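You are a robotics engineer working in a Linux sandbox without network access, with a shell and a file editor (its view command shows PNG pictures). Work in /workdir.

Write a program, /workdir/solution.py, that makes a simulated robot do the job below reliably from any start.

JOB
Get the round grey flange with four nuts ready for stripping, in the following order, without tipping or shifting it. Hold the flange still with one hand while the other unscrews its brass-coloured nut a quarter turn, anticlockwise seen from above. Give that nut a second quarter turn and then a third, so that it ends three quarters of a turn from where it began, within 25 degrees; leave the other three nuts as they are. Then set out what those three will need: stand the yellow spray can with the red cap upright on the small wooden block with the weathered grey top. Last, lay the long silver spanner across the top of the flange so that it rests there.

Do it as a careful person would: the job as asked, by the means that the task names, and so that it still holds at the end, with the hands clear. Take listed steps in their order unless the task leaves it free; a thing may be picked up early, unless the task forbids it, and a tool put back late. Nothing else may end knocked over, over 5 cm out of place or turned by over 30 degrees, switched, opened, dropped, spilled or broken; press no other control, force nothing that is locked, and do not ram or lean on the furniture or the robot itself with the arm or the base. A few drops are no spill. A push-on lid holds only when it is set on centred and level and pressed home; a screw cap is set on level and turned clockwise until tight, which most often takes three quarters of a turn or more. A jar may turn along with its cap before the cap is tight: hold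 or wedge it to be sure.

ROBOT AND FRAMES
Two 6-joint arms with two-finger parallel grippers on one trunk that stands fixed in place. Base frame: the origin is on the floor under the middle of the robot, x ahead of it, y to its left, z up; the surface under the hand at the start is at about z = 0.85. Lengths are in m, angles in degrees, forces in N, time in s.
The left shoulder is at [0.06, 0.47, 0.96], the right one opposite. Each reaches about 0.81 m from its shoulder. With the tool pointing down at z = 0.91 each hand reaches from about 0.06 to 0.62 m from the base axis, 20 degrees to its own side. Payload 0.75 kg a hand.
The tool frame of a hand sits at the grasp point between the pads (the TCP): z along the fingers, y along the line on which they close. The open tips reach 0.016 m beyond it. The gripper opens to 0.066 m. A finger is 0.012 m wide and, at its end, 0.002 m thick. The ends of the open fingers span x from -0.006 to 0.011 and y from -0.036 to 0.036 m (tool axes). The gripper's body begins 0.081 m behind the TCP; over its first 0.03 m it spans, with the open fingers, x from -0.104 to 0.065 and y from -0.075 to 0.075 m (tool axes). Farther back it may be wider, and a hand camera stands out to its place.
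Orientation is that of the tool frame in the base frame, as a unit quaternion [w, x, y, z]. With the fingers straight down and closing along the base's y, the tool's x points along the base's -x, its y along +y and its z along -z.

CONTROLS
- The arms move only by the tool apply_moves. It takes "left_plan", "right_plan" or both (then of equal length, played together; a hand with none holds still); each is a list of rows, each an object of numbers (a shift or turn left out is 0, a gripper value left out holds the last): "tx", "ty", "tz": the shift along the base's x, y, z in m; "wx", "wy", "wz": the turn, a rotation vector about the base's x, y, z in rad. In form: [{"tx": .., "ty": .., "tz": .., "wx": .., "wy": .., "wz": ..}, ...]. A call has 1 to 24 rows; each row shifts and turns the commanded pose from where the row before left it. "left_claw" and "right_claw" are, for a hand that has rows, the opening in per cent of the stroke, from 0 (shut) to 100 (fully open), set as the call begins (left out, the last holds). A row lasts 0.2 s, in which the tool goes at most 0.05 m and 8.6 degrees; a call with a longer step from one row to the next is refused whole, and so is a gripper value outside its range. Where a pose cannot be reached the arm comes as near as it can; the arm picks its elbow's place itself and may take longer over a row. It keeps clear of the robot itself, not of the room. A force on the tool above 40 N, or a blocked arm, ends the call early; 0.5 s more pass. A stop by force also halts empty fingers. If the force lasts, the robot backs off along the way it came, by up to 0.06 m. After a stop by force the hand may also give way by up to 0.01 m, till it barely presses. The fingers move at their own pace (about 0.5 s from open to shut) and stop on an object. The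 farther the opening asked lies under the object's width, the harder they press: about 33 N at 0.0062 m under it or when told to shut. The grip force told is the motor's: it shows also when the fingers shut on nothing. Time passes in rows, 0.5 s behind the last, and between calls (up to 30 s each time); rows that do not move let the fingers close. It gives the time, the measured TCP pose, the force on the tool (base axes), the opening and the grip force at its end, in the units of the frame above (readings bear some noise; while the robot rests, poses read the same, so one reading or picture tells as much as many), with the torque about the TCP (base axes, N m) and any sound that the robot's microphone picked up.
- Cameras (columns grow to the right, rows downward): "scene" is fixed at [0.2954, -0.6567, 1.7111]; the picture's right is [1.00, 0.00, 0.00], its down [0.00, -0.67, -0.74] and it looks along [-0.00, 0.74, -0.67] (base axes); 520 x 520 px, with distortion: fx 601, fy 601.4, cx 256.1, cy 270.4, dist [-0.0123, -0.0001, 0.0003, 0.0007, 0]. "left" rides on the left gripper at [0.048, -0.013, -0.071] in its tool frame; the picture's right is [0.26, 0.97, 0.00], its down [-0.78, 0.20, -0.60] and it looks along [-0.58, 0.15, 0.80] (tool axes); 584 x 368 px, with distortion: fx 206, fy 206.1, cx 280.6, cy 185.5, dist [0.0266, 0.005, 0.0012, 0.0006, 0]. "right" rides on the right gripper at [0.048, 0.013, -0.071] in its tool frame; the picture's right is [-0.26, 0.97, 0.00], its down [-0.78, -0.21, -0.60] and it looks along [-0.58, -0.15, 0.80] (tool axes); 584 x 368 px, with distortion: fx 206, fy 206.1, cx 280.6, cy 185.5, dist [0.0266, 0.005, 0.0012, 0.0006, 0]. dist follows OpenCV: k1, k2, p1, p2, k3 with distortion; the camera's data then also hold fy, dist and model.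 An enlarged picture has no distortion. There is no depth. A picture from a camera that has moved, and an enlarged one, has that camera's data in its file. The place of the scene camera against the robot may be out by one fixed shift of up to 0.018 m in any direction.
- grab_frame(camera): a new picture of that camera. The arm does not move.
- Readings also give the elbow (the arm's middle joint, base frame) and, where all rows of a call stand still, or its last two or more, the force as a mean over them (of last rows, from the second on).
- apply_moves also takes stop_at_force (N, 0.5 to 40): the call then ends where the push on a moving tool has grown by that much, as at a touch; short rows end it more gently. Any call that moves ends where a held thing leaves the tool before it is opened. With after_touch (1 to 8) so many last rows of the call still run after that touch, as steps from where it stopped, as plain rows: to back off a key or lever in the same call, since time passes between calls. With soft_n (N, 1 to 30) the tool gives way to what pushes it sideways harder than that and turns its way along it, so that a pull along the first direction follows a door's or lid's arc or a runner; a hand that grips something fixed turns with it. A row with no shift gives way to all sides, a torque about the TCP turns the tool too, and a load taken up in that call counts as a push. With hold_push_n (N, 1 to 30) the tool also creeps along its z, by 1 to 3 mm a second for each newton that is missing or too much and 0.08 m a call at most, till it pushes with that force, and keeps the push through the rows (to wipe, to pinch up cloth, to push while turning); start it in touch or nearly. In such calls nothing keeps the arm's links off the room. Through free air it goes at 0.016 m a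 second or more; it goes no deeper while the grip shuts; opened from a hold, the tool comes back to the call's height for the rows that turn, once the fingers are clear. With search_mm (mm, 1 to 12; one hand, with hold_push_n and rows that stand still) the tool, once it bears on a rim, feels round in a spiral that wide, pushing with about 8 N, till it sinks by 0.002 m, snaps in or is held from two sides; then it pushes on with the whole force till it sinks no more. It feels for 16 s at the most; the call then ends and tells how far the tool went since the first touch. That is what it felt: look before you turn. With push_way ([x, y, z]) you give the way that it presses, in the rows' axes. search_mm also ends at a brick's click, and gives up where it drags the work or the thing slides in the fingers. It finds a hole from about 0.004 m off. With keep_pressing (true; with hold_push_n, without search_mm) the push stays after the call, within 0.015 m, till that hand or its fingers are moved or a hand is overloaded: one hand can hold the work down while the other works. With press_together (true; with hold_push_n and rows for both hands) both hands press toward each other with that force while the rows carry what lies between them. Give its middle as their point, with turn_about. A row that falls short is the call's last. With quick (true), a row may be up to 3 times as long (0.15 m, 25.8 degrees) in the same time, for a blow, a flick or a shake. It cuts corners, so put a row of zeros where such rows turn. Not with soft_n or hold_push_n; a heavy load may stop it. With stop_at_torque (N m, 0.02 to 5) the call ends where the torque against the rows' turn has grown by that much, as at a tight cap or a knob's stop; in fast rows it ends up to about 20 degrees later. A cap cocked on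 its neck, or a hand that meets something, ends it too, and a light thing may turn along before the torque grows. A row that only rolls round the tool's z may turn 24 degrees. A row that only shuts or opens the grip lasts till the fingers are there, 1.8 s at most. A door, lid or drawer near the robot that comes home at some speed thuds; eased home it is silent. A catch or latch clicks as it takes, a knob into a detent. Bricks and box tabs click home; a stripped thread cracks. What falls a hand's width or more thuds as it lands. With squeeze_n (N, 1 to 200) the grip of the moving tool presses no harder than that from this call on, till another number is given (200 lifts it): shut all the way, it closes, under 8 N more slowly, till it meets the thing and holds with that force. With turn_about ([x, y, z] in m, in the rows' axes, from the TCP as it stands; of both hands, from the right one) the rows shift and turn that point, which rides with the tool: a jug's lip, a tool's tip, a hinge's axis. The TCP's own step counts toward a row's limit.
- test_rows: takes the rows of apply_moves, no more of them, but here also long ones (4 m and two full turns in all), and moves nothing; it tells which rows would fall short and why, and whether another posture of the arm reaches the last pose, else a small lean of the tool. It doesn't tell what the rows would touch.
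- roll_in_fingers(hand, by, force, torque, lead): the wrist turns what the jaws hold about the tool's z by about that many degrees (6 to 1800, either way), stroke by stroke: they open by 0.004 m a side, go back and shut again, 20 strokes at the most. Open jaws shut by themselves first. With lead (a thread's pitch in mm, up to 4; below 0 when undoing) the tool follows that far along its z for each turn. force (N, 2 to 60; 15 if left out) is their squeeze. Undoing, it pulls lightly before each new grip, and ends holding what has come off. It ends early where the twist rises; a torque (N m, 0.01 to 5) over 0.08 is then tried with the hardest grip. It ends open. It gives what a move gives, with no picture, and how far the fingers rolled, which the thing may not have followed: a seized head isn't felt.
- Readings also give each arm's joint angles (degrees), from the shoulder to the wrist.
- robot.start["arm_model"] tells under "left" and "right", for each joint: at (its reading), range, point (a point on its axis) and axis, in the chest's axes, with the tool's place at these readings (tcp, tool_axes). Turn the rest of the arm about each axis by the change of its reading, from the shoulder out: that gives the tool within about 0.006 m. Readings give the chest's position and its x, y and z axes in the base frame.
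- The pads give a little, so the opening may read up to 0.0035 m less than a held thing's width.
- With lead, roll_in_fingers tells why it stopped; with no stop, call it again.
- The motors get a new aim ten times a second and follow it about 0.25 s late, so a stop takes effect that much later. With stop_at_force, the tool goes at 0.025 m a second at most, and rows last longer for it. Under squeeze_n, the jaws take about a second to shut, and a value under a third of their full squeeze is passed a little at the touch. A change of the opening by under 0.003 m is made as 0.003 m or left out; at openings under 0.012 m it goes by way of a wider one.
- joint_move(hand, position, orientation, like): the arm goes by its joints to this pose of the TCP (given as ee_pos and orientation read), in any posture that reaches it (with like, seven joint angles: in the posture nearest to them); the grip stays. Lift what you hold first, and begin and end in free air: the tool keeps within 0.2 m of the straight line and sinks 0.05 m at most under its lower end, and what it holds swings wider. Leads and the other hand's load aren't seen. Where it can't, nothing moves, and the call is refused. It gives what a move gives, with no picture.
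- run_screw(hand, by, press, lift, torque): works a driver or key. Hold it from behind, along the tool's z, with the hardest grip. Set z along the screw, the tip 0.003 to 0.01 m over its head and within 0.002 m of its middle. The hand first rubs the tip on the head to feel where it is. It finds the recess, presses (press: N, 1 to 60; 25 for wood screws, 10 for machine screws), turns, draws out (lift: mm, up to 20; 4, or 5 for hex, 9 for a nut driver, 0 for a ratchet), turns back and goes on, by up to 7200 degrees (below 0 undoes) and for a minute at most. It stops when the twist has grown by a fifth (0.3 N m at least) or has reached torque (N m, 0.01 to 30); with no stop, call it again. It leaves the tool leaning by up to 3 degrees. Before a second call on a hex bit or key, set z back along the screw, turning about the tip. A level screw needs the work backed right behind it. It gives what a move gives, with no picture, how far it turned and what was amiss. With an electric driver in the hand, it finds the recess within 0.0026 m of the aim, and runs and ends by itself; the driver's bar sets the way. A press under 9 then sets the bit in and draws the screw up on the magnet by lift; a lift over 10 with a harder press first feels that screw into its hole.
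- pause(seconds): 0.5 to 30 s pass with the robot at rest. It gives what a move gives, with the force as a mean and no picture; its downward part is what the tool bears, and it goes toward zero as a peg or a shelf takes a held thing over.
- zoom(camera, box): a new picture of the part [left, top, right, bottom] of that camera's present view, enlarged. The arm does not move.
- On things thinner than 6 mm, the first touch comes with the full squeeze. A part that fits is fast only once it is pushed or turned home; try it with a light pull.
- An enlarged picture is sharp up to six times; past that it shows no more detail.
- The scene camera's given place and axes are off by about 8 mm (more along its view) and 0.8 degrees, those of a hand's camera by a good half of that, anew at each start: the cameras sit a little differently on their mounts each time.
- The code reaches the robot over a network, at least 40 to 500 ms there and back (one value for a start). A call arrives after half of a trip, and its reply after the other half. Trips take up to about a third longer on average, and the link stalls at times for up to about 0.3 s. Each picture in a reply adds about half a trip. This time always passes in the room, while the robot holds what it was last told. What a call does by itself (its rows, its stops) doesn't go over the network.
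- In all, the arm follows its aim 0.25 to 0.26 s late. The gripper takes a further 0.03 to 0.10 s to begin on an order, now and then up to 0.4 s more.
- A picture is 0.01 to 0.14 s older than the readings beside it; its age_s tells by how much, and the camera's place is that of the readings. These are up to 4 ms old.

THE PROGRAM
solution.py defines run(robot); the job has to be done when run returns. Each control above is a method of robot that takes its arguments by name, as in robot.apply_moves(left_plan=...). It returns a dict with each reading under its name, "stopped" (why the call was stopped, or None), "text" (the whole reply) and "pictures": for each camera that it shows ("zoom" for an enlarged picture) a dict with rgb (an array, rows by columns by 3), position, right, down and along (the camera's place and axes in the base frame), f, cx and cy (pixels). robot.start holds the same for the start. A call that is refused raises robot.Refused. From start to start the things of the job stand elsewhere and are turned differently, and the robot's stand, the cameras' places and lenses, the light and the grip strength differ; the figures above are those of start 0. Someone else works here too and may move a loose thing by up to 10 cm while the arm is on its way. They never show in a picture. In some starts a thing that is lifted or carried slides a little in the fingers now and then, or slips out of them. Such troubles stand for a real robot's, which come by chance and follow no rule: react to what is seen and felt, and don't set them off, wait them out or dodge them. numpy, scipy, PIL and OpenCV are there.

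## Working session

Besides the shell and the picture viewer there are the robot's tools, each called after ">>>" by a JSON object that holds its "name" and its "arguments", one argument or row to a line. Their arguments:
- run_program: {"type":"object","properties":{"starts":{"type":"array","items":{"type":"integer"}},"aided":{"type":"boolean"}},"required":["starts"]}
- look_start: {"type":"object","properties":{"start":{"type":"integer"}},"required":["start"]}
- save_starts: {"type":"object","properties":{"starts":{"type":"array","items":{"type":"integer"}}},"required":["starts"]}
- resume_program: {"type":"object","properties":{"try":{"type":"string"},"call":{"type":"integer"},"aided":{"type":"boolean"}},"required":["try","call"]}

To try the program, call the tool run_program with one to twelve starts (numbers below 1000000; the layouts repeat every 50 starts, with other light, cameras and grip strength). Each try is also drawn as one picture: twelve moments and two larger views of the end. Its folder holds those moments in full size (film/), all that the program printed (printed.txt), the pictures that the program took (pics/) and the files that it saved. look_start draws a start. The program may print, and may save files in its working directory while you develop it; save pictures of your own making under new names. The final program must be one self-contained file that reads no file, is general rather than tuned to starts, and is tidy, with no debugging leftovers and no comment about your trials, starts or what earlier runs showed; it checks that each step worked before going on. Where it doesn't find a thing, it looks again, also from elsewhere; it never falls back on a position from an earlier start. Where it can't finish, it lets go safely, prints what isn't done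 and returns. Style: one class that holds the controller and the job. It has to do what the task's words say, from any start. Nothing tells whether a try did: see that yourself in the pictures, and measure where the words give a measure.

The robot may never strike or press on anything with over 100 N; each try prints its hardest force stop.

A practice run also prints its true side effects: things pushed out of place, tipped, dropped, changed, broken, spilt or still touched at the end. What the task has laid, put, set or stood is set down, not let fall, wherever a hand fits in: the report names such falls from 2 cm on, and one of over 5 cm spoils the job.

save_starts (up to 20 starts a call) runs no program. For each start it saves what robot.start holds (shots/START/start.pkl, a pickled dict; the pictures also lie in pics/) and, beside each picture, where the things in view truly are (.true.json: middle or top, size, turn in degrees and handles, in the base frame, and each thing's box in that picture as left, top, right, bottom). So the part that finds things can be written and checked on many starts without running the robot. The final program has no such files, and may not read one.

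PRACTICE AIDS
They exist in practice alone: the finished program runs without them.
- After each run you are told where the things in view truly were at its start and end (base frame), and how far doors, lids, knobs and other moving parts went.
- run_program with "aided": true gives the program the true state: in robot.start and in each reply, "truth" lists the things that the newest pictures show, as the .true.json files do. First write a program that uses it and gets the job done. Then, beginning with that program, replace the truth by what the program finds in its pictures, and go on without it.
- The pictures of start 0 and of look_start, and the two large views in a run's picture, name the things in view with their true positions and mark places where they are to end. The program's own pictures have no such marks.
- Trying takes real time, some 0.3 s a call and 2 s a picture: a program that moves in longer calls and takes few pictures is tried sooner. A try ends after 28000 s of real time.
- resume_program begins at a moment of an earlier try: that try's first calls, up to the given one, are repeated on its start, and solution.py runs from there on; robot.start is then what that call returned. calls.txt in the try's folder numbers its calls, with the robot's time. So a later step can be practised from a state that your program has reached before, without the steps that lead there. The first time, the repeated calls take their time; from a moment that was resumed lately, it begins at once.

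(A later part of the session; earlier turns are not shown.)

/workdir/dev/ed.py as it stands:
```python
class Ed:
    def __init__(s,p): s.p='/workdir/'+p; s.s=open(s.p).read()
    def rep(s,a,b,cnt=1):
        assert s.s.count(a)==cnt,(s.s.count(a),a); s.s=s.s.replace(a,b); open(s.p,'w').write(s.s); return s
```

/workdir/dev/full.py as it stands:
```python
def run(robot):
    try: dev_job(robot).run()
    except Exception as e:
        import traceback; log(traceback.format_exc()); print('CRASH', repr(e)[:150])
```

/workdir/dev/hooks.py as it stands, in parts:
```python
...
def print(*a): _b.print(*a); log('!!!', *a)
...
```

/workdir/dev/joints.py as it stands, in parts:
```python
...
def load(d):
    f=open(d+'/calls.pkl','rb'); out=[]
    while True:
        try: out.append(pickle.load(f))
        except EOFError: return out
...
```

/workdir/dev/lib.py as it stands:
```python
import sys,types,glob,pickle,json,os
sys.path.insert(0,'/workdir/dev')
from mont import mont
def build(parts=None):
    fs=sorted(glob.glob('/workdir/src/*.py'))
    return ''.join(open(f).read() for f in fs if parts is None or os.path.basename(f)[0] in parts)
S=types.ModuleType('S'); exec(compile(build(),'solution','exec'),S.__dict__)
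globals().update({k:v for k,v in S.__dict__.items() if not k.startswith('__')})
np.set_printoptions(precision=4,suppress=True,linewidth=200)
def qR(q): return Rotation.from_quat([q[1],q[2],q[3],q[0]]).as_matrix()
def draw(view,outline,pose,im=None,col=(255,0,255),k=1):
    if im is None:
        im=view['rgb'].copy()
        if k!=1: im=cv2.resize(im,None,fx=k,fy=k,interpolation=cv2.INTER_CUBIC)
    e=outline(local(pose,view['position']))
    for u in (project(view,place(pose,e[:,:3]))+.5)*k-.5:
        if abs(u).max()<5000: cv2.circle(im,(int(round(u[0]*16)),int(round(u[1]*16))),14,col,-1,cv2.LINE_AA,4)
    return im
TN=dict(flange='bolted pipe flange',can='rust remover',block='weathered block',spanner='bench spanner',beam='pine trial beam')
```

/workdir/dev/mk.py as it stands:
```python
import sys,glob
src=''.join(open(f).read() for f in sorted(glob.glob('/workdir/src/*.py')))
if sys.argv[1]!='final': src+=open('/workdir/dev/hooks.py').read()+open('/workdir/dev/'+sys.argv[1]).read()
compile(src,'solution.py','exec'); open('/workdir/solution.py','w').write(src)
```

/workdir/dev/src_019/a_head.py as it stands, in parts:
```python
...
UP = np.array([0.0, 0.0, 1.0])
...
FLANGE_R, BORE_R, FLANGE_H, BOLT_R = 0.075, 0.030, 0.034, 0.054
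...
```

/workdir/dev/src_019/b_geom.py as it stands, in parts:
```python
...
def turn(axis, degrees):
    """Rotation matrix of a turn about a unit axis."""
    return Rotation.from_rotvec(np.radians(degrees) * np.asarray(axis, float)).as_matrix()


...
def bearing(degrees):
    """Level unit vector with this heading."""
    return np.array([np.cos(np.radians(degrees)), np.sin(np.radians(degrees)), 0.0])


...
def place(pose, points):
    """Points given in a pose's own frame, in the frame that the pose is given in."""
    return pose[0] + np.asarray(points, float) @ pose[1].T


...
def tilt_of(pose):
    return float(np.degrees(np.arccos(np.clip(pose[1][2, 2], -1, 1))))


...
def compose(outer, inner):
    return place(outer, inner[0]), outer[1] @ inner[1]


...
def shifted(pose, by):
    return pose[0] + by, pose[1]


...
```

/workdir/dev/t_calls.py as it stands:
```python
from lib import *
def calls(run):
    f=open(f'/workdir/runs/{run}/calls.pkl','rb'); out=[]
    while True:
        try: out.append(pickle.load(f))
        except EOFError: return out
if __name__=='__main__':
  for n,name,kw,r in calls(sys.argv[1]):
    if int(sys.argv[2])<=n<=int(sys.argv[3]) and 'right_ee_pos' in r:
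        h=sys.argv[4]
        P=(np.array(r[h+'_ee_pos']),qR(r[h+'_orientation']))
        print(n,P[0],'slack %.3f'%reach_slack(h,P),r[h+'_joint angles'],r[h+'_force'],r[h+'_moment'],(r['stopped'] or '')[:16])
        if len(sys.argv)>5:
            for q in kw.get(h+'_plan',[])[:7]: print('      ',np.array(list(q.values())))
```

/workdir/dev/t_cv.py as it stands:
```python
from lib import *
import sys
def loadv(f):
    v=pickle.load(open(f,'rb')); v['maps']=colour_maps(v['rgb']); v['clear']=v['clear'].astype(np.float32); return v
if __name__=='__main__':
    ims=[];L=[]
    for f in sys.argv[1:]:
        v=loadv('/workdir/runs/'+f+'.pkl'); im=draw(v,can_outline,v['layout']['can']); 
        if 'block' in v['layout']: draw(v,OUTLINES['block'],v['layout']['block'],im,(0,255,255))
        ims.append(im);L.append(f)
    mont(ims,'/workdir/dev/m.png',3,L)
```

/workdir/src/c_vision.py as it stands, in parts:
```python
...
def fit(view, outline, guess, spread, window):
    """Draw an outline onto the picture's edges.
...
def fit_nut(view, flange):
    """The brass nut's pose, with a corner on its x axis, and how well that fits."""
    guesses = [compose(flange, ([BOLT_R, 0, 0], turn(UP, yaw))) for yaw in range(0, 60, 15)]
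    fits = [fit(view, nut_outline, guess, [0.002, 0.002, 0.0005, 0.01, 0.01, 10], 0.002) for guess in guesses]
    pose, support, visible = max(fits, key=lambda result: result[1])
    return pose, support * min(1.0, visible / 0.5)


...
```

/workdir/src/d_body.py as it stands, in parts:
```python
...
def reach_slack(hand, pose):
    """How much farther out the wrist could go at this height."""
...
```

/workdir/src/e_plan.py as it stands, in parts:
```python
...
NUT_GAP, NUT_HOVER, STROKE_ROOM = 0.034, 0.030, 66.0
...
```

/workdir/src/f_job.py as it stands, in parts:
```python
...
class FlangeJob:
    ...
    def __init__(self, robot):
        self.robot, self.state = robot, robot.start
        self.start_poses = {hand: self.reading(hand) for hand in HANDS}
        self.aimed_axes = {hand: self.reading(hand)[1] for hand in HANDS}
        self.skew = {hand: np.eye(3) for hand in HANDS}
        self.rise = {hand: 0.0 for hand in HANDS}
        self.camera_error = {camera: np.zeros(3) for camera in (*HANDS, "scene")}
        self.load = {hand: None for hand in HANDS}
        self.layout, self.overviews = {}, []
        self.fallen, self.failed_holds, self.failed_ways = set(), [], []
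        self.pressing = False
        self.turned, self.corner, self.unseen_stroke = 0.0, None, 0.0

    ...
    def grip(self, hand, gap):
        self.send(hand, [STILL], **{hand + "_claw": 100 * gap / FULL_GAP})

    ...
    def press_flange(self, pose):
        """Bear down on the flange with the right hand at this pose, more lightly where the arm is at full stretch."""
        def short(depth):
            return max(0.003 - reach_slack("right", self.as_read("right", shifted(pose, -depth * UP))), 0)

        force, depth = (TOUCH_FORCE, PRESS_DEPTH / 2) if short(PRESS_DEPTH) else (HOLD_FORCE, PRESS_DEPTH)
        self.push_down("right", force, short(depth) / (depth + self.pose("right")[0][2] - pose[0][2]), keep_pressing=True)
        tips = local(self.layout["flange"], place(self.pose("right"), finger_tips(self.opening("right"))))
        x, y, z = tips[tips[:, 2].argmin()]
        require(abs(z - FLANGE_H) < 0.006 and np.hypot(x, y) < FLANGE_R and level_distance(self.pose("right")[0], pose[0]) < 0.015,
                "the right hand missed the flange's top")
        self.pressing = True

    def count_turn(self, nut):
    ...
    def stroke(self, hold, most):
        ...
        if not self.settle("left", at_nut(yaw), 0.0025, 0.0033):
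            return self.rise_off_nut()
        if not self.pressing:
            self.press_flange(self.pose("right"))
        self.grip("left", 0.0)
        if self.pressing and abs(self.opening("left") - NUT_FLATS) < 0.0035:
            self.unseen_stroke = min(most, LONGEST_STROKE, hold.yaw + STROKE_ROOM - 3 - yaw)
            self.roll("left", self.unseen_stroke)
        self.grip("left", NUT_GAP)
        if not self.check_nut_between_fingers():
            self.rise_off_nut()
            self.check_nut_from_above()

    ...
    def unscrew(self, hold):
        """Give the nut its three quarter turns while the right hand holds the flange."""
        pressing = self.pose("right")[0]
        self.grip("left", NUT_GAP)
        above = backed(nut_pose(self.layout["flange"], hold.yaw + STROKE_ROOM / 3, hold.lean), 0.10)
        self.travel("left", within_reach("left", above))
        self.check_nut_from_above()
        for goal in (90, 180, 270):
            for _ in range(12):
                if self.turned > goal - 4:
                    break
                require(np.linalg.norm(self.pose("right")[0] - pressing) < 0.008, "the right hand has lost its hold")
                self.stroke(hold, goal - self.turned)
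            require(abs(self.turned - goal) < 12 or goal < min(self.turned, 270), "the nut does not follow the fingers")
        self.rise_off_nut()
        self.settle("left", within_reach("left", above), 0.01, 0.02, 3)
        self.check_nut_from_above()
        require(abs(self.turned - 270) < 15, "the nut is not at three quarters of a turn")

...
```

View /workdir/dev/m.png

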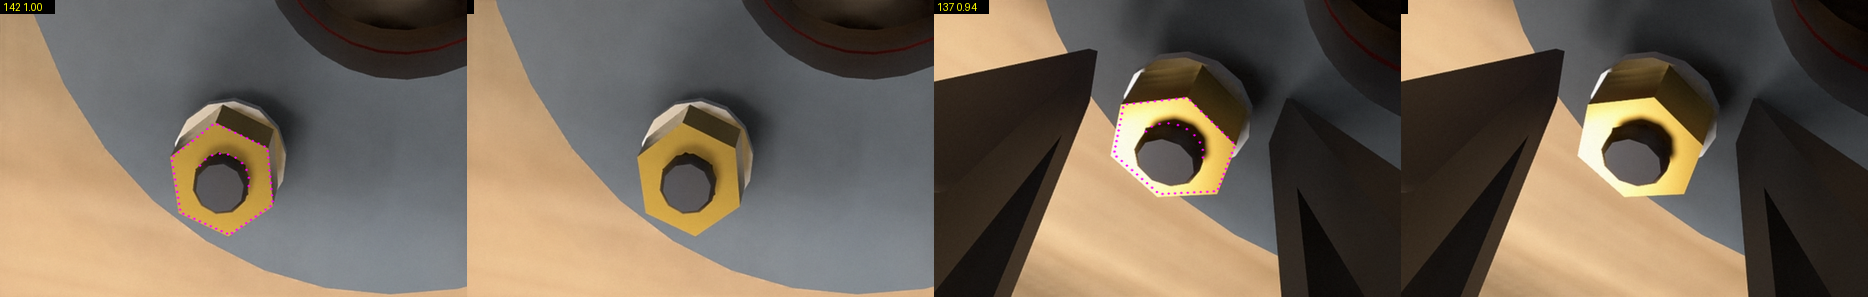

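```bash
cd /workdir/dev; grep -A4 "v141_left" ../runs/021_start25/log.txt | cut -c1-140; cat > t_tmp.py <<'E'
from t_cv import *
import time
def fit_nut2(view, flange):
    def best(spots):
        guesses = [compose(flange, ([BOLT_R, aside, 0], turn(UP, yaw))) for aside in spots for yaw in range(0, 60, 15)]
        return max((fit(view, nut_outline, g, [0.002, 0.002, 0.0005, 0.01, 0.01, 10], 0.002) for g in guesses), key=lambda r: r[1])
    pose, support, visible = best([0])
    if support < 0.8:
        pose, support, visible = max((pose, support, visible), best([-0.004, 0.004]), key=lambda r: r[1])
    return pose, support * min(1.0, visible / 0.5)
rng=np.random.default_rng(0); res={}
for run,n in [('021_start25',142),('021_start25',137),('021_start25',30),('021_start25',8),('021_start29',88),('021_start29',100)]:
    v=loadv(glob.glob(f'/workdir/runs/{run}/v{n:03d}*')[0]); f=v['layout']['flange']
    p,s=fit_nut(v,f); f=shifted(f,(p[0]-place(f,[BOLT_R,0,0]))*[1,1,0])
    row=[]
    for d in ([0,.002],[0,-.002],[0,.004],[0,-.004],[0,.006],[0,-.006],[.003,0],[-.003,0],[.003,.004],[-.003,-.004]):
        g=shifted(f,f[1]@[*d,0]); row.append('%.2f/%.2f'%(fit_nut(v,g)[1],fit_nut2(v,g)[1]))
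    print(run[4:],n,'%.2f'%s,*row)
E
OMP_NUM_THREADS=1 python3 t_tmp.py
```

```text
  v141_left
  > best_fit (flange, 2) -> ([498.4 143.4 847.8] yaw 0.0 tilt 0.1)
  > face_brass () -> (([498.4 143.4 847.8] yaw -28.0 tilt 0.1), 1.427)
  v142_left
  > fit_nut () -> (([544.8 118.9 847.9] yaw -25.0 tilt 0.1), 0.476)
start25 142 1.00 1.00/1.00 1.00/1.00 1.00/1.00 0.84/0.84 0.30/1.00 0.34/1.00 1.00/1.00 0.55/0.55 0.41/1.00 0.48/0.55
start25 137 0.94 0.94/0.94 0.94/0.94 0.43/0.94 0.92/0.92 0.44/0.94 0.31/0.94 0.92/0.92 0.94/0.94 0.80/0.92 0.52/0.94
start25 30 0.08 0.14/0.14 0.12/0.14 0.12/0.14 0.13/0.14 0.10/0.14 0.14/0.14 0.12/0.13 0.10/0.20 0.13/0.13 0.14/0.14
start25 8 0.05 0.24/0.26 0.08/0.24 0.25/0.25 0.08/0.16 0.26/0.26 0.08/0.16 0.16/0.21 0.06/0.19 0.21/0.21 0.03/0.06
start29 88 1.00 1.00/1.00 1.00/1.00 1.00/1.00 1.00/1.00 1.00/1.00 0.46/1.00 1.00/1.00 1.00/1.00 1.00/1.00 0.56/1.00
start29 100 0.90 0.91/0.91 0.91/0.91 0.91/0.91 0.91/0.91 0.40/0.91 0.55/0.91 0.90/0.90 0.91/0.91 0.35/0.90 0.91/0.91
```

```bash
cd /workdir; cat > /tmp/e.py <<'E'
import sys; sys.path.insert(0,'/workdir/dev')
from ed import Ed
e=Ed('src/c_vision.py')
e.rep("""    guesses = [compose(flange, ([BOLT_R, 0, 0], turn(UP, yaw))) for yaw in range(0, 60, 15)]
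    fits = [fit(view, nut_outline, guess, [0.002, 0.002, 0.0005, 0.01, 0.01, 10], 0.002) for guess in guesses]
    pose, support, visible = max(fits, key=lambda result: result[1])
    return""","""    fits = []
    for offset in [np.zeros(3)] + [0.004 * bearing(a) for a in range(30, 360, 60)]:
        guesses = [compose(flange, ([BOLT_R, 0, 0] + offset, turn(UP, yaw))) for yaw in range(0, 60, 15)]
        fits += [fit(view, nut_outline, guess, [0.002, 0.002, 0.0005, 0.01, 0.01, 10], 0.002) for guess in guesses]
        pose, support, visible = max(fits, key=lambda result: result[1])
        if support > 0.8:
            break
    return""")
E
python3 /tmp/e.py; cd dev; cat > t_tmp.py <<'E'
from t_calls import *
import re
for d in sorted(glob.glob('/workdir/runs/021*')+glob.glob('/workdir/runs/019*')+glob.glob('/workdir/runs/016*')):
    run=d.split('/')[-1]; C=calls(run); sl=[];F=[];st=0;stR=0;lean=[]
    for n,name,kw,r in C:
        if name=='apply_moves' and 'left_plan' in kw and r['left_finger_gap']<0.036 and r['left_finger_gap']>0.0175 and r['left_ee_pos'][2]<0.97 and r['right_ee_pos'][2]<0.92:
            P=(np.array(r['left_ee_pos']),qR(r['left_orientation'])); sl.append(reach_slack('left',P)); F.append(np.linalg.norm(r['left_force'])); st+=bool(r['stopped']); lean.append(180-tilt_of(P))
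    print(run,'slack min %.3f med %.3f'%(min(sl),np.median(sl)),'F max %.0f p80 %.0f'%(max(F),np.percentile(F,80)),'stops',st,'lean %.0f'%np.median(lean))
E
python3 t_tmp.py
```

```text
016_start11 slack min 0.039 med 0.053 F max 25 p80 15 stops 0 lean 1
016_start14 slack min 0.012 med 0.020 F max 36 p80 31 stops 0 lean 19
016_start17 slack min 0.005 med 0.013 F max 35 p80 30 stops 0 lean 21
016_start6 slack min 0.030 med 0.042 F max 29 p80 19 stops 0 lean 24
019_start12 slack min 0.075 med 0.094 F max 20 p80 14 stops 0 lean 2
019_start13 slack min 0.025 med 0.041 F max 23 p80 17 stops 0 lean 3
019_start15 slack min 0.010 med 0.016 F max 37 p80 31 stops 0 lean 18
019_start18 slack min 0.229 med 0.243 F max 13 p80 10 stops 0 lean 7
019_start19 slack min 0.027 med 0.044 F max 26 p80 20 stops 0 lean 3
019_start20 slack min 0.023 med 0.035 F max 26 p80 22 stops 0 lean 8
019_start22 slack min 0.019 med 0.037 F max 37 p80 34 stops 0 lean 12
019_start9 slack min 0.099 med 0.114 F max 24 p80 11 stops 0 lean 6
021_start15 slack min 0.004 med 0.017 F max 37 p80 30 stops 0 lean 19
021_start19 slack min 0.029 med 0.044 F max 26 p80 18 stops 0 lean 3
021_start24 slack min 0.109 med 0.128 F max 19 p80 12 stops 0 lean 2
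021_start25 slack min 0.018 med 0.032 F max 30 p80 23 stops 0 lean 12
021_start27 slack min 0.031 med 0.042 F max 32 p80 22 stops 0 lean 10
021_start28 slack min 0.022 med 0.033 F max 35 p80 23 stops 0 lean 1
021_start29 slack min 0.006 med 0.016 F max 38 p80 33 stops 11 lean 20
021_start30 slack min 0.014 med 0.026 F max 36 p80 20 stops 0 lean 8
```

```bash
cd /workdir; cat > /tmp/e.py <<'E'
import sys; sys.path.insert(0,'/workdir/dev')
from ed import Ed
e=Ed('src/f_job.py')
e.rep("        self.pressing = False\n        self.turned","        self.pressing, self.pressed_at = False, None\n        self.turned")
e.rep("        self.pressing = True\n","        self.pressing, self.pressed_at = True, self.pose(\"right\")[0]\n")
e.rep("        pressing = self.pose(\"right\")[0]\n        self.grip(\"left\", NUT_GAP)","        self.grip(\"left\", NUT_GAP)")
e.rep("self.pose(\"right\")[0] - pressing) < 0.008","self.pose(\"right\")[0] - self.pressed_at) < 0.008")
E
python3 /tmp/e.py; cd dev; cat > t_moves.py <<'E'
import sys,glob,pickle,numpy as np
for d in sorted(glob.glob('/workdir/runs/0[12]*')):
    if int(d.split('/')[-1][:3])<int(sys.argv[1]): continue
    last={};prev=None
    for f in sorted(glob.glob(d+'/v*.pkl')):
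        v=pickle.load(open(f,'rb'))
        for n in ('rust remover','weathered block','bench spanner','bolted pipe flange'):
            t=v.get('truth',{}).get(n)
            if not t: continue
            c=np.array(t['centre'])
            if n in last and np.linalg.norm(c-last[n][0])>0.012 and abs(c[2]-last[n][0][2])<0.003 and c[2]<0.97:
                print(d[14:],n,f.split('/')[-1],'moved',((c-last[n][0])*1000).round(),'turn',t['yaw']-last[n][1],'prev tcp dist',{h[0]:int(1000*np.linalg.norm(p[0]-last[n][0])) for h,p in prev['tools'].items()},'now',{h[0]:int(1000*np.linalg.norm(p[0]-last[n][0])) for h,p in v['tools'].items()})
            last[n]=(c,t['yaw'])
        prev=v
E
python3 t_moves.py 10
```

```text
012_start0 rust remover v041_right.pkl moved [ 78. -71.   1.] turn -16.0 prev tcp dist {'l': 569, 'r': 161} now {'l': 569, 'r': 228}
013_start0 rust remover v041_right.pkl moved [ 76. -41.   1.] turn -13.0 prev tcp dist {'l': 568, 'r': 155} now {'l': 568, 'r': 216}
013_start14 rust remover v039_right.pkl moved [117.  78.   1.] turn -4.0 prev tcp dist {'l': 629, 'r': 164} now {'l': 629, 'r': 206}
013_start23 rust remover v039_right.pkl moved [82.  4.  1.] turn -8.0 prev tcp dist {'l': 655, 'r': 159} now {'l': 656, 'r': 199}
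013_start6 bench spanner v224_left.pkl moved [56. -7.  0.] turn 3.0 prev tcp dist {'l': 105, 'r': 929} now {'l': 55, 'r': 929}
013_start6 bench spanner v227_scene.pkl moved [22. -2.  0.] turn 0.0 prev tcp dist {'l': 78, 'r': 920} now {'l': 323, 'r': 920}
014_start0 rust remover v039_right.pkl moved [ 64. -59.   1.] turn -14.0 prev tcp dist {'l': 571, 'r': 157} now {'l': 571, 'r': 222}
014_start14 rust remover v040_right.pkl moved [73. 29.  1.] turn -5.0 prev tcp dist {'l': 629, 'r': 165} now {'l': 629, 'r': 197}
015_start14 rust remover v040_right.pkl moved [94. 35.  1.] turn -5.0 prev tcp dist {'l': 628, 'r': 163} now {'l': 629, 'r': 198}
016_start14 rust remover v040_right.pkl moved [74. 29.  1.] turn -5.0 prev tcp dist {'l': 629, 'r': 164} now {'l': 629, 'r': 196}
019_start13 bench spanner v155_left.pkl moved [26. 88.  0.] turn -2.0 prev tcp dist {'l': 105, 'r': 940} now {'l': 55, 'r': 940}
019_start15 rust remover v180_scene.pkl moved [-32. 104.   1.] turn 142.0 prev tcp dist {'l': 785, 'r': 159} now {'l': 786, 'r': 294}
019_start20 bench spanner v185_left.pkl moved [29. 82.  0.] turn -1.0 prev tcp dist {'l': 108, 'r': 965} now {'l': 55, 'r': 965}
019_start22 bench spanner v170_left.pkl moved [-11.  97.   0.] turn 0.0 prev tcp dist {'l': 102, 'r': 872} now {'l': 56, 'r': 872}
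```

```bash
cd /workdir; python3 dev/mk.py full.py
```

```text
(no output)
```

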